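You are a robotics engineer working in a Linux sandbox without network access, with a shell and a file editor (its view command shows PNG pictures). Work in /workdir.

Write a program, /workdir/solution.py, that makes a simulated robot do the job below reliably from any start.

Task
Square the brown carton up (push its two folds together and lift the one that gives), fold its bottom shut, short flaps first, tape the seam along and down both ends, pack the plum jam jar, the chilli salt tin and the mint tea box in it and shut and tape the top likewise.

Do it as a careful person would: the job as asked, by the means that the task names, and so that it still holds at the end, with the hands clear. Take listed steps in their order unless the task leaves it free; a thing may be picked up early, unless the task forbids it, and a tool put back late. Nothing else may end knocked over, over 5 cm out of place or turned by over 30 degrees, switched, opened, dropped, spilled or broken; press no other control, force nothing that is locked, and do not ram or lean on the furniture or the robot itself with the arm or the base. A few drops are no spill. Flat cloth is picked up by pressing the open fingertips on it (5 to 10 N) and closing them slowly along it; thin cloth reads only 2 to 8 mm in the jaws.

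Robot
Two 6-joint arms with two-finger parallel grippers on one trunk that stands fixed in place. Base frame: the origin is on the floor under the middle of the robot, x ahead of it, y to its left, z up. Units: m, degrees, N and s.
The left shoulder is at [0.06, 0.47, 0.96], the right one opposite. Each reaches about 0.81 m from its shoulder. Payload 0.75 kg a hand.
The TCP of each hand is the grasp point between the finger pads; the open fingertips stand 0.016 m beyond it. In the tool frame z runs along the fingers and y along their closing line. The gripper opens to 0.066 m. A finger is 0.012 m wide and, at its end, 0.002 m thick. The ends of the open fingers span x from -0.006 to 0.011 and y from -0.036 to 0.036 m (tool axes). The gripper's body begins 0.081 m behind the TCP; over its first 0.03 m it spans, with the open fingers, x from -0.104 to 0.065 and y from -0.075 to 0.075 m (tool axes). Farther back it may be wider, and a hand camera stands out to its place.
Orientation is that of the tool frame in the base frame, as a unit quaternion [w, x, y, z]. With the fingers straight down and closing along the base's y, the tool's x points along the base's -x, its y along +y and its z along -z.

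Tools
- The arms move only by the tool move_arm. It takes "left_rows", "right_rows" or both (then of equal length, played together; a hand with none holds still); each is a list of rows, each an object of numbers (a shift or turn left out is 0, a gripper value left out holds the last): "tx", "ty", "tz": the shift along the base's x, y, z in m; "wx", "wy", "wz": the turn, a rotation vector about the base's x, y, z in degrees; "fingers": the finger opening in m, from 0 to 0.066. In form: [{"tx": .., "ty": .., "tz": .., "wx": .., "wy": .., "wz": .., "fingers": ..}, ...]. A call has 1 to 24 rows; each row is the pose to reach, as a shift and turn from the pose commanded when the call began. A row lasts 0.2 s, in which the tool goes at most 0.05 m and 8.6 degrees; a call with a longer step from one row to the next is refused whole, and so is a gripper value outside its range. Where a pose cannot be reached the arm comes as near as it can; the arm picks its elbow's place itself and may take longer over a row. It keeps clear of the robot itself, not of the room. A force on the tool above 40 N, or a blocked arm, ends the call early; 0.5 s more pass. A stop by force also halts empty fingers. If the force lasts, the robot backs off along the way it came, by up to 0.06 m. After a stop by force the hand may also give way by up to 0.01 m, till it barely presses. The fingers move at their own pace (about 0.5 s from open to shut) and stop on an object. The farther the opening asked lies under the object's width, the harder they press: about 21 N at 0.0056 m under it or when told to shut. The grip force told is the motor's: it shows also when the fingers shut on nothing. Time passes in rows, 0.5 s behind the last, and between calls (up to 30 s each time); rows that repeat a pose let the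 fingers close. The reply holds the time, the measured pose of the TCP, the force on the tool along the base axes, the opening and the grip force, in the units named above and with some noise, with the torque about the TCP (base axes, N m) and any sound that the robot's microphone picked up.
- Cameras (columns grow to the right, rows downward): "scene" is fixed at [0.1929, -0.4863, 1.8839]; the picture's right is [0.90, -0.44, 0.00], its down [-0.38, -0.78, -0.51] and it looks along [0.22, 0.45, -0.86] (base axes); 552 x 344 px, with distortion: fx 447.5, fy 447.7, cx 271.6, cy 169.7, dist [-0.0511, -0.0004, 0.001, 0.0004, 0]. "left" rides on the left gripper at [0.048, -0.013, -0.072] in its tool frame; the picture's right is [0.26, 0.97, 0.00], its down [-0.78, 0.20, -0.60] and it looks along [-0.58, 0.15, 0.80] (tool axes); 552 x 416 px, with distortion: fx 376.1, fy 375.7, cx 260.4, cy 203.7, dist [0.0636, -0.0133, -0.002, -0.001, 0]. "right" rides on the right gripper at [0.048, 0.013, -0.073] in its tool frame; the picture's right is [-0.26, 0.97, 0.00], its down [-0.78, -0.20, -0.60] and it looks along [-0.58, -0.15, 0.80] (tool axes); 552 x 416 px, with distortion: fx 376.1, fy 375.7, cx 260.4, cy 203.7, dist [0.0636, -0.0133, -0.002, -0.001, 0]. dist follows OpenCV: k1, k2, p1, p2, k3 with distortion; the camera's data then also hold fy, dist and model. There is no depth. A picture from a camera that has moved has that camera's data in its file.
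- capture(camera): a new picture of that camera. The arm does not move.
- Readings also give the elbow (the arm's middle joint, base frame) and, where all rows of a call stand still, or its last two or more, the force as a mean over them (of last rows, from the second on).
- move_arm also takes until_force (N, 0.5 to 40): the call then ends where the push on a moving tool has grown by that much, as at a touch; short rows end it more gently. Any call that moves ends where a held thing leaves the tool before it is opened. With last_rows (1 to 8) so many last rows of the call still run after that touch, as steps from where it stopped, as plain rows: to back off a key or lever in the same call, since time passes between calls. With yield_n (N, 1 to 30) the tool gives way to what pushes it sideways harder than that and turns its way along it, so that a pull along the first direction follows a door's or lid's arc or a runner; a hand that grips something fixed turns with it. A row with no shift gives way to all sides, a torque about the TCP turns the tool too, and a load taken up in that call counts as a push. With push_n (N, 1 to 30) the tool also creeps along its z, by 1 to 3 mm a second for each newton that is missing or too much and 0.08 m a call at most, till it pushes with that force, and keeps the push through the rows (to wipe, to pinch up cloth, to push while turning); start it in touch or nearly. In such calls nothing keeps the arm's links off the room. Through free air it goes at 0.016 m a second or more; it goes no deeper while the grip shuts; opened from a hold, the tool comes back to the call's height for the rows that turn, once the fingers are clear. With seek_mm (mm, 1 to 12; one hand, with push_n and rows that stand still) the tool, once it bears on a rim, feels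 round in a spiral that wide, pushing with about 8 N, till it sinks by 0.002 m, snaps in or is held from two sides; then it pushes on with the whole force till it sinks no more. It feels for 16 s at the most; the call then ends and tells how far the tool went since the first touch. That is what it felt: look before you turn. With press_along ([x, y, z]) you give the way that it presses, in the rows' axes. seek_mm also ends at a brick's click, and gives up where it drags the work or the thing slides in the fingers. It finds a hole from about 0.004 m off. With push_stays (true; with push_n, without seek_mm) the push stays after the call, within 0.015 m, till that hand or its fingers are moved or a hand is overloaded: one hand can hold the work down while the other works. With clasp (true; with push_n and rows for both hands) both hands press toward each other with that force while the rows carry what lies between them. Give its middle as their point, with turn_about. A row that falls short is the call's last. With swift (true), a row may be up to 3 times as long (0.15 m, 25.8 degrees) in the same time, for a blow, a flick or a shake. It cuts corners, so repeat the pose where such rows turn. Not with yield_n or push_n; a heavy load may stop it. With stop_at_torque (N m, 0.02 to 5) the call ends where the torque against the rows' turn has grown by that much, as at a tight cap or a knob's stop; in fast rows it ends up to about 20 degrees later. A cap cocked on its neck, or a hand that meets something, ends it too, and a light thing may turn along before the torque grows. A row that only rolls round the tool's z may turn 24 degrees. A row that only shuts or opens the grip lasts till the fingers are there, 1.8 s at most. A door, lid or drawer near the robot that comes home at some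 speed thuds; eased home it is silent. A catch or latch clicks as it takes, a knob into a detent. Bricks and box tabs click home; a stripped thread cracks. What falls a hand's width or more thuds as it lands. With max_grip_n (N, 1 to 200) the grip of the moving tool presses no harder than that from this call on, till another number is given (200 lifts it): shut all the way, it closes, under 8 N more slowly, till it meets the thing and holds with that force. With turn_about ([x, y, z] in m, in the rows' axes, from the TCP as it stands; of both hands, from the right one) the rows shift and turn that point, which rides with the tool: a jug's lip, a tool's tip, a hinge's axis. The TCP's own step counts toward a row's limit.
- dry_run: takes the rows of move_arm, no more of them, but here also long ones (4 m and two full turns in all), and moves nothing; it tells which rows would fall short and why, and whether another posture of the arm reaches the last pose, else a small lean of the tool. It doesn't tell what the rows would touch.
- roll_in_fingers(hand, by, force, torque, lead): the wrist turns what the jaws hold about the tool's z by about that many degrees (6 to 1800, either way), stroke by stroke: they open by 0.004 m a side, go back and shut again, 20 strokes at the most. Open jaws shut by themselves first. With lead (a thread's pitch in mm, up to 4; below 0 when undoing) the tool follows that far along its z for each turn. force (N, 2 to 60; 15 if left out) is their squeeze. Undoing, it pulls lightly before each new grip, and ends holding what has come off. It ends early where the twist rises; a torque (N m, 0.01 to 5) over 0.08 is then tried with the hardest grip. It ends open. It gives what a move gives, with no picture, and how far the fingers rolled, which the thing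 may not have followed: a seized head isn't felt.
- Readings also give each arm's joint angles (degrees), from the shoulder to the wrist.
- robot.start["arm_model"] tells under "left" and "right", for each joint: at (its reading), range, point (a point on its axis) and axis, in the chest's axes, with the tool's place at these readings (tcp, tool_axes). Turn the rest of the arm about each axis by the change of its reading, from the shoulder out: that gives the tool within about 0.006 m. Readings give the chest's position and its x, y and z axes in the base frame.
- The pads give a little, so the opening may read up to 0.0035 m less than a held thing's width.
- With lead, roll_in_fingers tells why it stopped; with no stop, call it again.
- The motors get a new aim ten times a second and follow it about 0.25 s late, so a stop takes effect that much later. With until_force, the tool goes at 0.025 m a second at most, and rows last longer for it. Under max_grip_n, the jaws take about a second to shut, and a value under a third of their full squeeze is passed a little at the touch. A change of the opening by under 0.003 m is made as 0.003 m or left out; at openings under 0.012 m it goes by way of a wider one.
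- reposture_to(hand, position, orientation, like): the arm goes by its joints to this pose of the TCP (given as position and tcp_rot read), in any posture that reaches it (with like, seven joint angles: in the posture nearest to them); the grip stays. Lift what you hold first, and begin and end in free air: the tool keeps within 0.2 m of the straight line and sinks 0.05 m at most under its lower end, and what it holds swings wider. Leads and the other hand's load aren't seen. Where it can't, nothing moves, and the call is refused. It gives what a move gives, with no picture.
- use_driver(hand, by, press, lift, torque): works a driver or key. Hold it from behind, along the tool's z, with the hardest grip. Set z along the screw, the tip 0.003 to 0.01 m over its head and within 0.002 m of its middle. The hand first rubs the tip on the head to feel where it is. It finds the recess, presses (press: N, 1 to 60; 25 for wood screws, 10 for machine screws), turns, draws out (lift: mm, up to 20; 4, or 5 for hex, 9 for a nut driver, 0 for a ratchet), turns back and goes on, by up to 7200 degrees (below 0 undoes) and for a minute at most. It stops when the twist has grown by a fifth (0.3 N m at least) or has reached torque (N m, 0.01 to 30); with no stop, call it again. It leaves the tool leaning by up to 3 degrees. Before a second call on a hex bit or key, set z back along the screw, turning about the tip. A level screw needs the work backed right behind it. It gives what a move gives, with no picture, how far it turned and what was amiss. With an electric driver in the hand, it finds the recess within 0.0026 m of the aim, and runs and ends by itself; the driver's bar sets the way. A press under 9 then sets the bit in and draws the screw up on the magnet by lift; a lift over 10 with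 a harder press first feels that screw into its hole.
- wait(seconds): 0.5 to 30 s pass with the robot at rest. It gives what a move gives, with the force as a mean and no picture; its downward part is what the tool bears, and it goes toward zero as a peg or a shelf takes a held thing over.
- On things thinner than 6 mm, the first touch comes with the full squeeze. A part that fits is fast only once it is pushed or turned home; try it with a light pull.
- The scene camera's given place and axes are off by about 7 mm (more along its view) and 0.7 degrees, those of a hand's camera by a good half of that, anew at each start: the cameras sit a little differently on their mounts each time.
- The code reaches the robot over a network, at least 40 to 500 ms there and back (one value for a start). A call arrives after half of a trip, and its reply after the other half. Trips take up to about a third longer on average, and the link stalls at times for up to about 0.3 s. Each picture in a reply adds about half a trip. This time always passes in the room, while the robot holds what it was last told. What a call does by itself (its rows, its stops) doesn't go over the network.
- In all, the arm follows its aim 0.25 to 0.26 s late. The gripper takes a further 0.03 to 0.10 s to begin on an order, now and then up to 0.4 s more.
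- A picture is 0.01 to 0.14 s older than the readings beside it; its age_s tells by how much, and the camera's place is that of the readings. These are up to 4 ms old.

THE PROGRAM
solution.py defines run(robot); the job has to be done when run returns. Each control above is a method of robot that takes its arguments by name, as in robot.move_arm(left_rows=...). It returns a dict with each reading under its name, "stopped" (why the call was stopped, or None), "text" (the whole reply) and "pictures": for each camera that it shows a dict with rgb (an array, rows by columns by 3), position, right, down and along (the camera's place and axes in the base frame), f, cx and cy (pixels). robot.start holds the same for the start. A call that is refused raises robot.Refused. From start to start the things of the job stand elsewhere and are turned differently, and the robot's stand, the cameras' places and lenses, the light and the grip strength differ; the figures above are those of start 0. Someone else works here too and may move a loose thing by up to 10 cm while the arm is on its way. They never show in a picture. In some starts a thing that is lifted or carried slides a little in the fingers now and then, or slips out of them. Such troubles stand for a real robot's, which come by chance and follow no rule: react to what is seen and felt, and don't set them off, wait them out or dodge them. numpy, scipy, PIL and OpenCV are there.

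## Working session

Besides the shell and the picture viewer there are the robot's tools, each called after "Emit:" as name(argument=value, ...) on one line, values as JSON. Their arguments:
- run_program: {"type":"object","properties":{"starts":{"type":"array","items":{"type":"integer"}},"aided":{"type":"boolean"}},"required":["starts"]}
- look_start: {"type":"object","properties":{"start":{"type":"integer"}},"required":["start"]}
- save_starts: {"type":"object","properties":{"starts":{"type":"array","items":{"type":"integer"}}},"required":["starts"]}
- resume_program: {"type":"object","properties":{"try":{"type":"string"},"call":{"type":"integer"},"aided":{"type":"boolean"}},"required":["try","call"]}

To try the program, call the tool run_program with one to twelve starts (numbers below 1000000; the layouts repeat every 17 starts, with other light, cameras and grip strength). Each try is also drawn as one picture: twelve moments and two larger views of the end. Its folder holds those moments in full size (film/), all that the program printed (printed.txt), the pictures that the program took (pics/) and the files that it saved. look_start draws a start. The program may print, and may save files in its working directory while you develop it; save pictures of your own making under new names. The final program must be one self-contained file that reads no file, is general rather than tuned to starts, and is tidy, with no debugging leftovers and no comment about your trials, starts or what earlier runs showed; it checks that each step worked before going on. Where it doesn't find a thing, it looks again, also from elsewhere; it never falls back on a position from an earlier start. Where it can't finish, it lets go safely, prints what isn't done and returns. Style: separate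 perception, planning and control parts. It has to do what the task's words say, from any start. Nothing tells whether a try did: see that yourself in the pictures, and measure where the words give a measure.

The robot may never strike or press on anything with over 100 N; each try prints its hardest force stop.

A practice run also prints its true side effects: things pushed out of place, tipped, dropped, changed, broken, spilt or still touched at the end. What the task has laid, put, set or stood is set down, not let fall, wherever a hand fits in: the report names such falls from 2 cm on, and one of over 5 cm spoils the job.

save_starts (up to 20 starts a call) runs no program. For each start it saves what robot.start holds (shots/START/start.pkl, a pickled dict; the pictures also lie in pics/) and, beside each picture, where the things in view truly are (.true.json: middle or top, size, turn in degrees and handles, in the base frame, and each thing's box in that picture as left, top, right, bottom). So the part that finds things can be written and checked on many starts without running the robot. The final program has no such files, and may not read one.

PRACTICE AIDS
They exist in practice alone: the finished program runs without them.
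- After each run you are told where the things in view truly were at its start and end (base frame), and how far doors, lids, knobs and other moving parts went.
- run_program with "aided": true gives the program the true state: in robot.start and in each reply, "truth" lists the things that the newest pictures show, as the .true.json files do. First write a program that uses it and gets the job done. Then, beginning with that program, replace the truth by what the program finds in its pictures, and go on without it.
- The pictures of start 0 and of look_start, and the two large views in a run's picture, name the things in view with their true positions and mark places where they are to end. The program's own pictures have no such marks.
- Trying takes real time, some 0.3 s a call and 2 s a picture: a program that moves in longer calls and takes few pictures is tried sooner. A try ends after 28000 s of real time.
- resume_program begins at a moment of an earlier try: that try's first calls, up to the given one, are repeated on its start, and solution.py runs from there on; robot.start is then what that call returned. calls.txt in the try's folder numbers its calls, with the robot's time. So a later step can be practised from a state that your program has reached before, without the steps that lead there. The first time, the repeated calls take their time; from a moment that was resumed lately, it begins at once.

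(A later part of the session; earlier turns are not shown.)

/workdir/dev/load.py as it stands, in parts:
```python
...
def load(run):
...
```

```bash
cd /workdir; for r in 057 059 060 061; do d=$(ls -d runs/${r}_*|head -1); echo "=== $d"; sed -n '/^@guarded/,$p' $d/solution.py; done; cat dev/mock.py dev/load.py dev/cal1.py dev/cal2.py dev/mk.sh
```

```text
=== runs/057_start9
@guarded
def run(robot,S):
    b=S['b']=Bot(robot,DQ9,'054_start9'); b.f={L:.066,R:0.066}
    c=V(.371,.044,.7905); A=Rz(-42); shut=dict(lt=90,rt=90,ft=90,bt=90)
    b.obst=panels(c,A@Ry(90),fl=shut|dict(lb=-24,rb=-24,fb=-22,bb=-22))
    closeU(b,c,A,-25,'top',10)
=== runs/059_start9
@guarded
def run(robot,S):
    b=S['b']=Bot(robot,DQ9,'057_start9'); b.f={L:0,R:0}; b.bias={h:np.zeros(6) for h in SIDE}
    c=V(.378,.035,.841); A=Rz(-40); W=lambda *a:c+A@V(*a); s=A[:,1]; n=A[:,0]; shut=dict(lt=90,rt=90,ft=90,bt=90)
    def tell0(t): b.cap(); print(t,flaps(b,'top'),b.carton()[:36],[(A.T@b.force(h)).round() for h in SIDE],[(A.T@(b.tipp(h)-c)*1e3).round() for h in SIDE])
    b.obst=panels(c-.0505*Z,A@Ry(90),fl=shut|dict(lb=90,rb=90,fb=90,bb=-24))
    def lf(a,r=.06,off=.005,t=35,up=0,f=0):
        Rr=A@Rz(-12)@Ry(t)@DOWN; return (tip(fpt(W(.077,-.012,up-.002),n,a,r,off),Rr),Rr,f)
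    RH=A@Rz(-12)@Ry(62)@DOWN; bar=lambda n,l,z,f=0:(W(n,l,z)-RH@V(-.003,0,.016),RH,f)
    b.go(R,*lf(-25,.06,.035,30,.06)); b.go(R,*lf(-25,.055,.035,35)); b.settle(R); b.obst=[]
    b.path({R:[lf(a,.06,t=np.interp(a,[0,60],[35,55])) for a in np.linspace(-25,60,7)]},speed=.012); tell0('60')
    b.go(R,*bar(-.004,-.012,.034),speed=.008); b.go(R,*bar(-.018,-.012,.0),speed=.008,F={R:-8*Z}); tell0('bar')
    b.by(L,.012*Z); b.by(L,A@V(-.06,0,.07)); b.go(R,*bar(-.018,-.012,.0),F={R:-13*Z})
    b.go(L,V(.30,.33,1.0),DOWN); pickgun(b,False); inhand(b); c,A=cnow(b,c,A); c[2]=.841; s=A[:,1]; print(c,logR(A)); b.at[L]=INR.T@-INP
    b.obst=panels(c-.0505*Z,A@Ry(90),fl=shut|dict(lb=90,rb=90,fb=90,bb=90))
    def G(pts,**k): gunpath(b,[(W(0,l,z),lam) for l,z,lam in pts],s,**k)
    def tell(t): b.cap(); print(t,b.last['t'],gunstate(b,c,A),'read',rollerread(b,c,A),flaps(b,'top'),b.truth['brown carton']['centre'][:2])
    b.by(L,V(-.04,0,.12)); jgo(b,L,*GT(W(-.08,-.15,.07),gunR(s,0))); G([(-.16,.02,0),(-.14,-.05,0)]); b.settle(L); inhand(b); b.at[L]=INR.T@-INP; tell('before')
    G([(-.1205,-.05,0)],speed=.005,F={L:5*s}); tell('wall')
    G([(-.1205,-.008,0)],speed=.006,F={L:5*s+1*Z}); tell('edge')
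    G([(-.123,.006,0)],speed=.005,F={L:2*s+1*Z}); G([(-.116,.0125,0),(-.104,.0115,0)],speed=.005,F={L:1*s-4*Z}); tell('corner')
    G([(-.095,.0115,0)],speed=.007,F={L:1*s-8*Z}); tell('top')
    b.by(R,V(0,0,.01)); b.by(R,A@V(.05,0,.04),speed=.012); b.by(R,A@V(.03,-.04,.01))
    G([(.085,.0115,22)],speed=.008,F={L:1*s-8*Z}); tell('top')
    RB=A@Rx(33)@Ry(15)@DOWN; back=lambda g,z=-.025:(tip(W(0,-.109-g,z),RB),RB,0)
    b.go(R,W(.09,-.12,.07),A@Rx(18)@Ry(35)@DOWN,0); b.go(R,*back(.025,.04)); b.cap(R); b.go(R,*back(.014)); b.settle(R); b.go(R,*back(0.002),speed=.006)
    G([(.098,.0115,42)],speed=.005,turn=4,F={L:1*s-7*Z}); tell('end')
    G([(.117,.008,50)],speed=.005,turn=4,F={L:-3*Z})
    b.path({L:[GT(W(0,.1205,-.004),gunR(s,56))],R:[back(0)]},speed=.005,turn=4,F={L:-1*Z-3*s,R:3*s}); tell('over')
    b.path({L:[GT(W(0,.1205,z),gunR(s,56)) for z in (-.015,-.055)],R:[back(0)]*2},speed=.006,F={L:-1*Z-6*s,R:6*s}); tell('wall')
    b.obst=[]
    for lam in (45,36,28,20,12):
        G([(.1205,-.058,lam)],turn=3,F={L:-3*s}); tell('cut%d'%lam)
        if 'snap' in b.log[-2]['text']: break
    b.path({L:[GT(W(0,.15,-.06),gunR(s,30))],R:[back(.02)]},speed=.008); tell('away')
    G([(.17,.03,30)],speed=.012); tell('up')
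=== runs/060_start9
@guarded
def run(robot,S):
    global INP,INR
    b=S['b']=Bot(robot,DQ9,'059_start9'); b.f={L:0,R:0}
    INP=V(-.1991,.0316,-.0052); INR=Ry(-51.3)@DOWN@Rz(180); b.at[L]=INR.T@-INP
    c=V(.376,.0325,.841); A=Rz(-39.5); W=lambda *a:c+A@V(*a); s=A[:,1]; n=A[:,0]
    def G(pts,**k): gunpath(b,[(W(0,l,z),lam) for l,z,lam in pts],s,**k)
    def tell(t): b.cap(); print(t,gunstate(b,c,A),'read',rollerread(b,c,A),flaps(b,'top')[:9],b.truth['brown carton']['centre'][:2])
    G([(-.1205,.002,0)],speed=.005,F={L:3*s+2*Z}); G([(-.1205,.021,0)],speed=.005,F={L:2*Z}); G([(-.098,.019,0)],speed=.005,F={L:2*s}); tell('corner')
    G([(-.095,.0115,0),(-.088,.0115,0)],speed=.005,F={L:2*s-8*Z}); tell('top')
    if type(robot).__name__!='Mock' and rollerread(b,c,A)[1]<-104: return
    b.by(R,V(0,0,.01)); b.by(R,A@V(.05,0,.04),speed=.012); b.by(R,A@V(.03,-.04,.01))
    G([(0,.0115,10)],speed=.008,F={L:2*s-8*Z}); tell('top'); G([(.08,.0115,22)],speed=.008,F={L:2*s-8*Z}); tell('top')
    RB=A@Rx(33)@Ry(15)@DOWN; back=lambda g,z=-.025:(tip(W(0,-.109-g,z),RB),RB,0)
    b.go(R,W(.09,-.12,.07),A@Rx(18)@Ry(35)@DOWN,0); b.go(R,*back(.025,.04)); b.go(R,*back(.014)); b.settle(R); b.go(R,*back(0.002),speed=.006)
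    G([(.1,.0115,42)],speed=.005,turn=4,F={L:2*s-7*Z}); tell('end')
    G([(.112,.0115,48)],speed=.005,turn=4,F={L:2*s-5*Z}); G([(.123,.004,52)],speed=.005,turn=4,F={L:2*s-3*Z}); tell('corner')
    b.path({L:[GT(W(0,.1215,-.012),gunR(s,56))],R:[back(0)]},speed=.005,turn=4,F={L:-3*Z,R:1*s}); tell('over')
    b.path({L:[GT(W(0,.1205,-.014),gunR(s,56))],R:[back(0)]},speed=.005,F={L:-2*Z-6*s,R:6*s})
    b.path({L:[GT(W(0,.1205,-.055),gunR(s,56))],R:[back(0)]},speed=.006,F={L:-2*Z-6*s,R:6*s}); tell('wall')
    for lam in (45,36,28,20,12):
        G([(.1205,-.058,lam)],turn=3,F={L:-3*s}); tell('cut%d'%lam)
        if 'snap' in b.log[-2]['text']: break
    b.path({L:[GT(W(0,.15,-.06),gunR(s,30))],R:[back(.02)]},speed=.008); tell('away')
    G([(.17,.03,30)],speed=.012); tell('up')
=== runs/061_start9
@guarded
def run(robot,S):
    global INP,INR
    b=S['b']=Bot(robot,DQ9,'060_start9'); b.f={L:0,R:0}
    c=V(.3805,.037,.841); A=Rz(-40); W=lambda *a:c+A@V(*a); s=A[:,1]; n=A[:,0]
    b.cap(L); inhand(b); b.by(L,V(-.04,.04,.04)); b.by(R,V(0,-.02,.1)); b.by(R,V(0,-.15,0.02),f=.066)
    putgun(b,(.456,.35,.769),0)
    b.place(L,*view(L,W(0,.107,-.03),V(-.35,-.65,-.55),.22)); b.cap(L)
    b.place(R,*view(R,W(0,-.107,-.01),V(.35,.7,-.6),.24)); b.cap(R)
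"""python3 dev/mock.py [start] [run call]: runs solution.py against a kinematic stand-in, to find poses out of reach"""
import sys,pickle,runpy,os,copy,json,glob
import numpy as np
os.makedirs('/workdir/tmp/mock',exist_ok=True); os.chdir('/workdir/tmp/mock')
exec(open('/workdir/dev/kin.py').read())
M=runpy.run_path('/workdir/solution.py')
class Mock:
    class Refused(Exception): pass
    def __init__(s):
        n=sys.argv[1] if len(sys.argv)>1 else '9'
        s.start=pickle.load(open(f'/workdir/shots/{n}/start.pkl','rb')); s.pics=s.start['pictures']
        T=json.load(open(f'/workdir/shots/{n}/pics/000_scene.true.json')); s.start['truth']=T if isinstance(T,list) else T['things']
        if len(sys.argv)>2:
            L=[r for r in pickle.load(open(glob.glob(f'/workdir/runs/{sys.argv[2]}*/log.pkl')[0],'rb')) if 't' in r]
            s.start=min(L,key=lambda r:abs(r['t']-float(sys.argv[3]))) if len(sys.argv)>3 else L[-1]
        s.r=dict(s.start); s.q={h:q6(s.r,h) for h in SIDE}; s.cmd={h:fk(h,s.q[h]+M['sag'](h,s.q[h])) for h in SIDE}
    def rep(s,dt):
        s.r=dict(s.r,t=s.r['t']+dt,stopped=None,text='t:')
        for h in SIDE:
            q=s.q[h]-M['sag'](h,s.q[h]); p,R=fk(h,q); x,y,z,w=Rot.from_matrix(R).as_quat()
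            s.r[h+'_position']=list(p); s.r[h+'_tcp_rot']=[w,x,y,z]; s.r[h+'_joint angles']=list(np.insert(q,2,0))
        return s.r
    def move_arm(s,**k):
        for h in SIDE:
            p0,R0=s.cmd[h]
            for r in k.get(h+'_rows') or []:
                s.cmd[h]=(p0+V(r['tx'],r['ty'],r['tz']),rv([r['wx'],r['wy'],r['wz']])@R0); q=M['ik_near'](h,*s.cmd[h],s.q[h])
                if q is None: print('MOCK: command out of reach',h,s.cmd[h][0]); continue
                if np.abs(q-s.q[h]).max()>25: print('MOCK: jump',h,s.q[h].round(),q.round())
                s.q[h]=q; p,R=s.cmd[h]
                B=p+np.array([[x,y,z] for x in(-.02,.02) for y in(-.078,.078) for z in(-.078,-.1)]+[[.066,0,-.082],[.055,0,-.072],[-.107,0,-.098],[-.12,0,-.122],[0,0,-.2]])@R.T
                if (B[:,2]<.745).any(): print('MOCK: body on table',h,p.round(3))
                if ((B[:,0]<.185)&(B[:,2]<.84)).any(): print('MOCK: body on platform',h,p.round(3))
        return s.rep(.2*len(k.get('left_rows') or k.get('right_rows'))+.5)
    def reposture_to(s,hand,position,orientation,like=None):
        s.cmd[hand]=(V(*position),quat2R(orientation)); s.q[hand]=M['ik_near'](hand,*s.cmd[hand],np.delete(like,2))
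        if (s.q[hand]<QLO).any() or (s.q[hand]>QHI).any(): print('MOCK: limit',hand,s.q[hand].round())
        return s.rep(2)
    def wait(s,seconds): return s.rep(seconds)
    def capture(s,camera): return {'pictures':{camera:s.pics[camera]},'truth':s.r.get('truth')}
import builtins; P=builtins.print
builtins.print=lambda *a,**k:P(*a,**k) if 'MOCK' in str(a[:1]) or 'Error' in str(a) or 'Unreach' in str(a) or os.environ.get('V') else None
m=Mock(); M['run'](m); P('mock done, t=%.0f'%m.r['t'])
import sys,pickle,glob,os
exec(open('/workdir/dev/kin.py').read()); exec(open('/workdir/dev/vis.py').read())
np.set_printoptions(precision=3,suppress=True,linewidth=200)
def load(run):
    run=glob.glob(f'/workdir/runs/{run}*')[0]
    L=pickle.load(open(f'{run}/log.pkl','rb')); files=sorted(glob.glob(f'{run}/pics/*.png')); files=[f for f in files if not os.path.basename(f).startswith('000')]
    views=[];k=0; last=L[0]
    n=sum(len(r['pics']) for r in L[1:]); files=files[len(files)-n:]
    for r in L[1:]:
        if 't' in r: last=r
        for c,p in r['pics'].items():
            assert c in files[k]; views.append(dict(p,cam=c,file=files[k],r=last,truth=r.get('truth'),rgb=cv2.imread(files[k])[...,::-1].copy())); k+=1
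    return L,views
def save(ims,cols=3,scale=1.,out='/workdir/tmp/m.png'):
    ims=[cv2.resize(np.ascontiguousarray(i),None,fx=scale,fy=scale,interpolation=cv2.INTER_CUBIC if scale>1 else cv2.INTER_AREA) for i in ims]
    h=max(i.shape[0] for i in ims); w=max(i.shape[1] for i in ims); W=np.zeros((h*((len(ims)+cols-1)//cols),w*min(cols,len(ims)),3),'u1')
    for k,i in enumerate(ims): W[k//cols*h:k//cols*h+i.shape[0],k%cols*w:k%cols*w+i.shape[1]]=i if i.ndim==3 else i[...,None]
    cv2.imwrite(out,W[...,::-1])
DQ9={'left':V(0.43,0.39,-0.44,-2.41,0.92,-4.7),'right':V(0.69,-0.02,-0.01,-2.63,1.1,0.12)}
def truecam(v,dq=DQ9):
    h=v['cam']; c=Cam(v)
    if h=='scene': return c
    q=q6(v['r'],h); p,R=fk(h,q+dq[h]); p0,R0=fk(h,q); pt=V(*v['r'][h+'_position']); D=R@R0.T
    return Cam(v,p-p0+pt+D@(c.p-pt),D@c.R)
def ortho(v,cam,z,x0,x1,y0,y1,res=.0005,grid=.02):
    X,Y=np.meshgrid(np.arange(x1,x0,-res),np.arange(y1,y0,-res),indexing='ij')
    o=sample(v['rgb'],cam.project(np.stack([X,Y,0*X+z],-1))).copy()
    for x in np.arange(np.ceil(x0/grid)*grid,x1,grid):
        r=int(round((x1-x)/res)); o[r,::4]=(0,255,255); cv2.putText(o,'%.2f'%x,(0,r),0,.35,(0,0,255))
    for y in np.arange(np.ceil(y0/grid)*grid,y1,grid):
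        r=min(int(round((y1-y)/res)),o.shape[1]-1); o[::4,r]=(0,255,255); cv2.putText(o,'%.2f'%y,(r,10),0,.35,(0,0,255))
    return o
def drawflat(v,cam,O,A):
    im=v['rgb'].copy()
    def seg(a,b,c=(0,255,0)):
        P=O+np.linspace(a,b,30)@A.T; uv=cam.project(P); ok=((P-cam.p)@cam.R[:,2])>.03
        for u in uv[ok]: cv2.circle(im,tuple(np.round(u).astype(int)),1,c,-1)
    z=.751
    for x in (-.1235,-.0485,.0485,.1235): seg(V(x,-.255,z),V(x,-.045,z))
    for x in (-.1195,-.0445,.0445,.1195): seg(V(x,-.045,z),V(x,.105,.746))
    for y,zz in ((-.255,z),(-.045,z),(.105,.746)): seg(V(-.12,y,zz),V(.12,y,zz))
    return im[::-1,::-1] if v['cam']!='scene' else im
import json
def truths(n):
    T={}
    for f in glob.glob(f'/workdir/shots/{n}/pics/*.true.json'):
        t=json.load(open(f)); T.update({a['name']:a for a in (t if isinstance(t,list) else t['things'])})
    return T
def flatpose(T):
    for k,d in (('back wall',-.15),('left wall',.03),('right wall',-.18)):
        w=T.get('brown carton '+k)
        if w:
            yaw=np.degrees(np.arctan2(-w['axis'][1],-w['axis'][0])); return V(*w['centre'][:2],0)-Rz(yaw)@V(0,d,0),yaw
exec(open('/workdir/dev/load.py').read())
L,views=load('011')
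def zt(v): return np.where(v<-.045,.7522,.7522-(v+.045)*.0349)
def edges(d=(.1235,.1195,.003)):
    a,b,g=d; S=[]
    def seg(u0,v0,u1,v1,kind,z=None):
        n=max(2,int(np.hypot(u1-u0,v1-v0)/.008)); t=(np.arange(n)+.5)/n; u=u0+(u1-u0)*t; v=v0+(v1-v0)*t
        for i in range(n): S.append((u[i],v[i],zt(v[i]) if z is None else z,u1-u0,v1-v0,kind))
    for s in (1,-1):
        seg(s*a,-.25,s*a,-.05,0); seg(s*.055,-.255+g,s*.12,-.255+g,0); seg(s*.055,.105-g,s*.115,.105-g,0)
        seg(s*.055,-.045-g,s*.115,-.045-g,2);seg(s*.055,-.045+g,s*.115,-.045+g,3)
        seg(s*.0485,-.25,s*.0485,-.05,1); seg(s*.0445,-.04,s*.0445,.1,1)
    seg(-.04,-.045,.04,-.045,1)
    return np.array(S)
E=edges(); O=V(.4145,.07,0)
P=E[:,:3]+O; T=np.c_[E[:,3:5],np.zeros(len(E))]; T/=np.linalg.norm(T,axis=1)[:,None]; KIND=E[:,5]
def scores(v,cam,R):
    uv=cam.project(P); t=cam.project(P+T*.001)-uv; ppm=np.linalg.norm(t,axis=1); t/=ppm[:,None]
    ny=cam.project(P+np.cross([0,0,1],T)*.001)-uv
    n=np.c_[-t[:,1],t[:,0]]; n*=np.sign((n*ny).sum(1))[:,None]
    o=np.arange(-R-4,R+5); G=uv[:,None,None]+o[None,:,None,None]*n[:,None,None]+np.arange(-3,4)[None,None,:,None]*t[:,None,None]
    I=sample(v['log'],G).mean(2); ok=sample(v['ok'],G).min((1,2))>.99
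    g=I[:,5:-3]-I[:,3:-5]; l=I.mean(2)
    S=np.linalg.norm(g,axis=2)
    S=np.where(KIND[:,None]==1,(l[:,:-8]+l[:,8:])/2-l[:,4:-4],S)
    S=np.where(KIND[:,None]==2,g.mean(2)*np.sign(np.cross([0,0,1],T)[:,1:2])*-1,S); S=np.where(KIND[:,None]==3,g.mean(2)*np.sign(np.cross([0,0,1],T)[:,1:2]),S)
    return uv,n,S,ok
for h in SIDE:
    st=np.array([v['rgb'] for v in views if v['cam']==h]).astype('f4').mean(3); m=(np.percentile(st,80,axis=0)>85).astype('u1')
    m=cv2.erode(m,np.ones((7,7)),borderValue=0)
    for v in views:
        if v['cam']==h: v['ok']=m.astype('f4')
views[0]['ok']=np.ones(views[0]['rgb'].shape[:2],'f4')
ims=[]
for v in views:
    v['log']=cv2.GaussianBlur(logimg(v['rgb']),(0,0),.8); c0=Cam(v)
    mk=lambda x:Cam(v,c0.p+x[:3]*1e-3,rv(x[3:])@c0.R)
    x=np.zeros(6)
    # coarse: rotation about the camera only
    if v['cam']!='scene':
        lum=cv2.GaussianBlur(v['log'].mean(2),(0,0),1.5); D=np.maximum(cv2.GaussianBlur(lum,(0,0),6)-lum,0)*v['ok']; D=np.sqrt(cv2.GaussianBlur(D,(0,0),1.5))
        Q=P[KIND>0]; best=(-1,None)
        for wz in np.arange(-9,9.1,1.):
            for wy in np.arange(-9,9.1,.6):
                W=np.c_[np.arange(-10,10.1,.6),np.full(34,wy),np.full(34,wz)]
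                Rm=Rot.from_rotvec(np.radians(W)).as_matrix(); sc=sample(D,c0.project(np.einsum('nj,kji->kni',Q-c0.p,Rm)+c0.p)).sum(1)
                if sc.max()>best[0]: best=(sc.max(),W[sc.argmax()])
        x[3:]=best[1]
    for R in (10,8,5,4,3,3):
        uv,n,S,ok=scores(v,mk(x),R); k=S.argmax(1); ok&=(k>0)&(k<2*R)&(S.max(1)>.02); k=np.clip(k,1,2*R-1); i=np.arange(len(k))
        a,b_,c=S[i,k-1],S[i,k],S[i,k+1]; off=k-R+.5*(a-c)/np.minimum(a-2*b_+c,-1e-6); tg=uv+n*off[:,None]
        f=lambda x:np.r_[((mk(x).project(P)-tg)*n).sum(1)[ok],x[:3]/15]
        x=least_squares(f,x,loss='cauchy',f_scale=max(.6,R/5)).x
    v['x']=x; v['obs']=(P[ok],tg[ok],n[ok],KIND[ok]); v['true']=mk(x); res=f(x)
    o=''
    if v['cam']!='scene':
        Rt=quat2R(v['r'][v['cam']+'_tcp_rot']); pt=V(*v['r'][v['cam']+'_position']); tcp=mk(x).p+rv(x[3:])@(pt-c0.p)
        o=f"toolrot {np.round(Rt.T@x[3:],1)} tcp err {np.round((tcp-pt)*1e3,1)} in tool {np.round(Rt.T@(tcp-pt)*1e3,1)} q {q6(v['r'],v['cam']).round()}"
    print(v['cam'][0],ok.sum(),'%.2f'%np.median(np.abs(res)),o or x)
pickle.dump([{k:v[k] for k in v if k not in('log','ok','rgb','true')} for v in views],open('/workdir/tmp/cal1.pkl','wb'))
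exec(open('/workdir/dev/load.py').read())
sys.path.insert(0,'/workdir/dev')
from fitk import greg
np.set_printoptions(precision=2,suppress=True,linewidth=200)
views=pickle.load(open('/workdir/tmp/cal1b.pkl','rb'))
for h in SIDE:
    vs=[v for v in views if v['cam']==h and len(v['obs'][0])>90]
    for v in vs:
        c=Cam(v); Rt=quat2R(v['r'][h+'_tcp_rot']); pt=V(*v['r'][h+'_position']); v['q']=q6(v['r'],h); v['m']=(Rt.T@(c.p-pt),Rt.T@c.R); v['t']=(pt,Rt); v['g']=greg(h,v['q']); v['fk']=fk(h,v['q'])
        v['e']=ik(h,*v['r']['cmd'][h])-v['q']
    def model(v,x):
        G=v['g']/9.81
        gq=G@V(0,0,0,1,0)*V(0,x[12],x[13],x[14],x[15],0)+V(0,x[16]*G[1,0]+x[17]*G[1,2],x[18]*G[2,2],0,0,0)
        dq=x[:6]+gq+x[19:25]*(v['q']-V(50,25,80,10,70,0))/100+x[25:31]*np.tanh((v['e']-V(0,-1,-.8,0,0,0))/.2)
        p,R=fk(h,v['q']+dq); p0,R0=v['fk']; p=p-p0+v['t'][0]; R=R@R0.T@v['t'][1]
        Rb=rv(x[34:37]); s0=V(.06,.47*SIDE[h],.96); p=s0+Rb@(p-s0)+x[31:34]*1e-3; R=Rb@R
        return Cam(v,p+R@(v['m'][0]+x[6:9]*1e-3),R@rv(x[9:12])@v['m'][1]),p
    sig=np.r_[[3]*6,[3]*3,[.5]*3,[1]*7,[1]*6,[.3]*6,[4]*3,[.5]*3]
    for name,idx in (('offs',range(6)),('offs+mount',range(12)),('+grav',range(19)),('+grav+scale',range(25)),('+grav+backlash',[*range(19),*range(25,31)]),('+grav+base',[*range(19),*range(31,37)]),('all',range(37))):
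        idx=list(idx)
        def full(y): x=np.zeros(37); x[idx]=y; return x
        def f(y):
            x=full(y); return np.r_[np.concatenate([((model(v,x)[0].project(v['obs'][0])-v['obs'][1])*v['obs'][2]).sum(1) for v in vs]),3*y/sig[idx]]
        y=least_squares(f,np.zeros(len(idx)),loss='soft_l1',f_scale=1).x; r=f(y)
        print(h,name,'med %.2f p90 %.2f'%(np.median(np.abs(r)),np.percentile(np.abs(r),90)),y if name in('offs+mount','+grav','all') else '')
#!/bin/bash
cd /workdir; cat dev/kin.py dev/bot.py - > solution.py
```

```bash
cd /workdir; cat dev/vis.py dev/kin.py dev/mont.py; python3 - <<'E'
import pickle,json
s=pickle.load(open('shots/9/start.pkl','rb'))
print([k for k in s]); print({k:(v if k!='rgb' else v.shape) for k,v in s['pictures']['left'].items()})
T=json.load(open('shots/9/pics/000_scene.true.json'))
for t in (T if isinstance(T,list) else T['things']): print({k:v for k,v in t.items() if k!='box'})
E
python3 dev/mont.py shots/{0,1,2,3,4,5,6,7,8,9,10,11}/pics/000_scene.png -c 3 -s 1
```

```text
import cv2
from scipy.optimize import least_squares
class Cam:
    """Pinhole camera with lens distortion; R's columns are right, down, along."""
    def __init__(s,pic,p=None,R=None):
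        s.pic=pic; s.p=np.asarray(pic['position'],float) if p is None else p
        if R is None:
            u,_,v=np.linalg.svd(np.column_stack([pic['right'],pic['down'],pic['along']])); R=u@v
        s.R=R
    def project(s,P):
        c=s.pic; P=(np.asarray(P,float)-s.p)@s.R; z=np.maximum(P[...,2],1e-3); x=P[...,0]/z; y=P[...,1]/z
        r2=np.minimum(x*x+y*y,1.5); d=c['dist']; f=1+d[0]*r2+d[1]*r2*r2
        return np.stack([(x*f+2*d[2]*x*y+d[3]*(r2+2*x*x))*c['f']+c['cx'],(y*f+d[2]*(r2+2*y*y)+2*d[3]*x*y)*c['fy']+c['cy']],-1)
    def rays(s,uv):
        c=s.pic; K=np.array([[c['f'],0,c['cx']],[0,c['fy'],c['cy']],[0,0,1.]])
        n=cv2.undistortPoints(np.asarray(uv,float).reshape(-1,1,2),K,np.asarray(c['dist'],float))[:,0]
        return np.c_[n,np.ones(len(n))]@s.R.T
    def on_plane(s,uv,z):
        d=s.rays(uv); return s.p+d*((z-s.p[2])/d[:,2])[:,None]
def sample(img,uv):
    sh=uv.shape[:-1]; m=uv.reshape(-1,2).astype('f4'); n=len(m); pad=(-n)%1000
    m=np.vstack([m,np.zeros((pad,2),'f4')]).reshape(-1,1000,2)
    o=cv2.remap(img,m,None,cv2.INTER_LINEAR,borderMode=cv2.BORDER_CONSTANT,borderValue=0)
    return o.reshape((-1,)+img.shape[2:])[:n].reshape(sh+img.shape[2:])
def logimg(rgb): return np.log(rgb.astype('f4')+12)
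import numpy as np
from scipy.spatial.transform import Rotation as Rot
DOWN = np.array([[-1.,0,0],[0,1,0],[0,0,-1]])
def quat2R(q): return Rot.from_quat([q[1],q[2],q[3],q[0]]).as_matrix()
def rv(v): return Rot.from_rotvec(np.radians(v)).as_matrix()
def logR(R): return np.degrees(Rot.from_matrix(R).as_rotvec())
def Rx(a):
    c,s=np.cos(np.radians(a)),np.sin(np.radians(a)); return np.array([[1,0,0],[0,c,-s],[0,s,c]])
def Ry(a):
    c,s=np.cos(np.radians(a)),np.sin(np.radians(a)); return np.array([[c,0,s],[0,1,0],[-s,0,c]])
def Rz(a):
    c,s=np.cos(np.radians(a)),np.sin(np.radians(a)); return np.array([[c,-s,0],[s,c,0],[0,0,1]])
def unit(v): v=np.asarray(v,float); return v/np.linalg.norm(v)
def V(*a): return np.array(a,float)
def frame(z,x=None,y=None):
    z=unit(z)
    if x is not None:
        x=unit(np.asarray(x,float)-np.dot(x,z)*z); y=np.cross(z,x)
    else:
        y=unit(np.asarray(y,float)-np.dot(y,z)*z); x=np.cross(y,z)
    return np.column_stack([x,y,z])
SIDE={'left':1,'right':-1}
QLO=V(-175,-104,2,-175,-105,-175); QHI=V(175,70,178,175,126,175)
def fk(h,q,links=False):
    s=SIDE[h]; p=V(0.06,0.47*s,0.96); pts=[p]; ax=[V(0,0,-s)]
    R=Rz(-s*q[0]); ax.append(R[:,1]); pts.append(p)
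    R=R@Ry(q[1]); p=p+R@V(0.06,0,0.3); pts.append(p); ax.append(R[:,1])
    R=R@Ry(q[2]); p=p+R@V(0,0,0.3); pts.append(p); ax.append(-s*R[:,2])
    R=R@Rz(-s*q[3]); pts.append(p); ax.append(R[:,1])
    R=R@Ry(q[4]); pts.append(p); ax.append(-s*R[:,2])
    R=R@Rz(-s*q[5]); p=p+R@V(0,0,0.1997)
    return (p,R,np.array(pts),np.array(ax)) if links else (p,R)
def ik(h,p,R,flip=False):
    s=SIDE[h]; w=np.asarray(p)-0.1997*R[:,2]-V(0.06,0.47*s,0.96)
    a=np.degrees(np.arctan2(w[1],w[0])); r=np.hypot(w[0],w[1]); d=np.linalg.norm(w); L1=np.hypot(.06,.3); L2=.3
    c=(d*d-L1*L1-L2*L2)/(2*L1*L2)
    if abs(c)>1: return None
    e=np.degrees(np.arccos(c)); off=np.degrees(np.arctan2(.06,.3))
    q2=np.degrees(np.arctan2(r,w[2])-np.arctan2(L2*np.sin(np.radians(e)),L1+L2*c))-off; q3=e+off
    M=(Rz(a)@Ry(q2+q3)).T@R
    b=np.degrees(np.arccos(np.clip(M[2,2],-1,1))); al=np.degrees(np.arctan2(M[1,2],M[0,2])); ga=np.degrees(np.arctan2(M[2,1],-M[2,0]))
    if flip: b=-b; al=(al+360)%360-180; ga=(ga+360)%360-180
    return V(-s*a,q2,q3,-s*al,b,-s*ga)
def q6(r,h): q=r[h+'_joint angles']; return V(*q[:2],*q[3:])
def jac(h,q):
    p,R,pts,ax=fk(h,q,True)
    return np.vstack([np.cross(ax,p-pts).T,ax.T])
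import sys
from PIL import Image, ImageDraw
def mont(files,out,cols=3,scale=1.0,rot=False):
    ims=[Image.open(f).convert('RGB') for f in files]
    w=int(max(i.width for i in ims)*scale); h=int(max(i.height for i in ims)*scale)
    rows=(len(ims)+cols-1)//cols
    W=Image.new('RGB',(w*min(cols,len(ims)),h*rows))
    for k,(i,f) in enumerate(zip(ims,files)):
        if rot and 'scene' not in f and 'film' not in f: i=i.rotate(180)
        i=i.resize((int(i.width*scale),int(i.height*scale)),Image.LANCZOS)
        ImageDraw.Draw(i).text((3,3),f.split('/')[-1][:-4],fill=(0,255,255))
        W.paste(i,((k%cols)*w,(k//cols)*h))
    W.save(out)
if __name__=='__main__':
    import argparse
    a=argparse.ArgumentParser(); a.add_argument('f',nargs='+'); a.add_argument('-o',default='/workdir/tmp/m.png'); a.add_argument('-c',type=int,default=3); a.add_argument('-s',type=float,default=1.0); a.add_argument('-r',action='store_true')
    a=a.parse_args(); mont(a.f,a.o,a.c,a.s,a.r)
['stopped', 'text', 't', 'left_position', 'left_tcp_rot', 'left_contact_force', 'left_ft_torque', 'left_gripper_width', 'left_grip_force', 'left_joint angles', 'left_elbow', 'right_position', 'right_tcp_rot', 'right_contact_force', 'right_ft_torque', 'right_gripper_width', 'right_grip_force', 'right_joint angles', 'right_elbow', 'chest position', 'chest axes', 'pictures', 'arm_model']
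{'position': array([0.2872, 0.0984, 1.0733]), 'right': array([-0.2521,  0.9675,  0.0203]), 'down': array([0.785 , 0.1922, 0.5888]), 'along': array([ 0.5658,  0.1645, -0.808 ]), 'f': 376.1, 'cx': 260.4, 'cy': 203.7, 'fy': 375.7, 'dist': array([ 0.0636, -0.0133, -0.002 , -0.001 ,  0.    ]), 'model': 'radial', 'age_s': 0.051, 'rgb': (416, 552, 3)}
{'name': 'brown carton', 'centre': [0.415, 0.07, 0.742], 'size': [0.21, 0.096, 0.004], 'yaw': -90.0, 'tilt': 0, 'foot_top_z': [0.74, 0.743]}
{'name': 'plum jam jar', 'centre': [0.583, -0.303, 0.775], 'size': [0.052, 0.052, 0.062], 'yaw': 97.0, 'tilt': 0, 'foot_top_z': [0.744, 0.806]}
{'name': 'brown carton inside', 'top': [0.372, 0.07, 0.818], 'size': [0.198, 0.138], 'yaw': -90.0}
{'name': 'chilli salt tin', 'centre': [0.494, -0.313, 0.77], 'size': [0.051, 0.051, 0.052], 'yaw': 97.0, 'tilt': 0, 'foot_top_z': [0.744, 0.796]}
{'name': 'mint tea box', 'centre': [0.404, -0.324, 0.777], 'size': [0.052, 0.052, 0.066], 'yaw': 97.0, 'tilt': 0, 'foot_top_z': [0.744, 0.81]}
{'name': 'brown carton left bottom flap', 'centre': [0.332, 0.1, 0.748], 'handles': [[0.302, 0.076, 0.749]], 'moves': 'turns', 'axis': [0.0, -1.0, 0.03], 'pivot': [0.37, 0.1, 0.748], 'now': 0.0, 'shut_open': [90.0, 0.0]}
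{'name': 'brown carton front bottom flap', 'centre': [0.328, 0.07, 0.742], 'handles': [[0.298, 0.104, 0.742]], 'moves': 'turns', 'axis': [0.0, 1.0, 0.0], 'pivot': [0.366, 0.07, 0.742], 'now': 0.0, 'shut_open': [90.0, 0.0]}
{'name': 'brown carton left wall', 'centre': [0.415, 0.1, 0.748], 'moves': 'turns', 'axis': [-1.0, 0.0, 0.0], 'pivot': [0.415, 0.025, 0.749], 'now': 2.0, 'shut_open': [90.0, 0.0]}
{'name': 'pantry tray', 'centre': [0.494, -0.313, 0.746], 'size': [0.12, 0.28, 0.012], 'yaw': 97.0, 'tilt': 0, 'foot_top_z': [0.74, 0.752]}
{'name': 'brown carton right wall', 'centre': [0.414, -0.11, 0.744], 'moves': 'turns', 'axis': [-1.0, 0.0, 0.0], 'pivot': [0.414, -0.035, 0.743], 'now': 2.0, 'shut_open': [90.0, 0.0]}
{'name': 'brown carton left top flap', 'centre': [0.497, 0.1, 0.748], 'handles': [[0.527, 0.1, 0.748]], 'moves': 'turns', 'axis': [0.0, 1.0, -0.03], 'pivot': [0.459, 0.1, 0.748], 'now': 0.0, 'shut_open': [90.0, 0.0]}
{'name': 'brown carton front top flap', 'centre': [0.501, 0.07, 0.742], 'handles': [[0.531, 0.07, 0.742]], 'moves': 'turns', 'axis': [0.0, -1.0, 0.0], 'pivot': [0.463, 0.07, 0.742], 'now': 0.0, 'shut_open': [90.0, 0.0]}
{'name': 'brown carton back wall', 'centre': [0.414, -0.08, 0.751], 'moves': 'turns', 'axis': [-1.0, 0.0, 0.0], 'pivot': [0.414, -0.185, 0.749], 'now': 178.0, 'shut_open': [90.0, 0.0]}
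{'name': 'brown carton back bottom flap', 'centre': [0.328, -0.08, 0.751], 'handles': [[0.298, -0.114, 0.751]], 'moves': 'turns', 'axis': [0.0, -1.0, 0.0], 'pivot': [0.366, -0.08, 0.751], 'now': 0.0, 'shut_open': [90.0, 0.0]}
{'name': 'brown carton back top flap', 'centre': [0.501, -0.08, 0.751], 'handles': [[0.531, -0.08, 0.751]], 'moves': 'turns', 'axis': [0.0, 1.0, 0.0], 'pivot': [0.463, -0.08, 0.751], 'now': 0.0, 'shut_open': [90.0, 0.0]}
{'name': 'red tape gun', 'centre': [0.456, 0.35, 0.769], 'size': [0.307, 0.125, 0.058], 'yaw': 0.0, 'tilt': 0, 'foot_top_z': [0.74, 0.798], 'handles': [[0.362, 0.333, 0.769]]}
```

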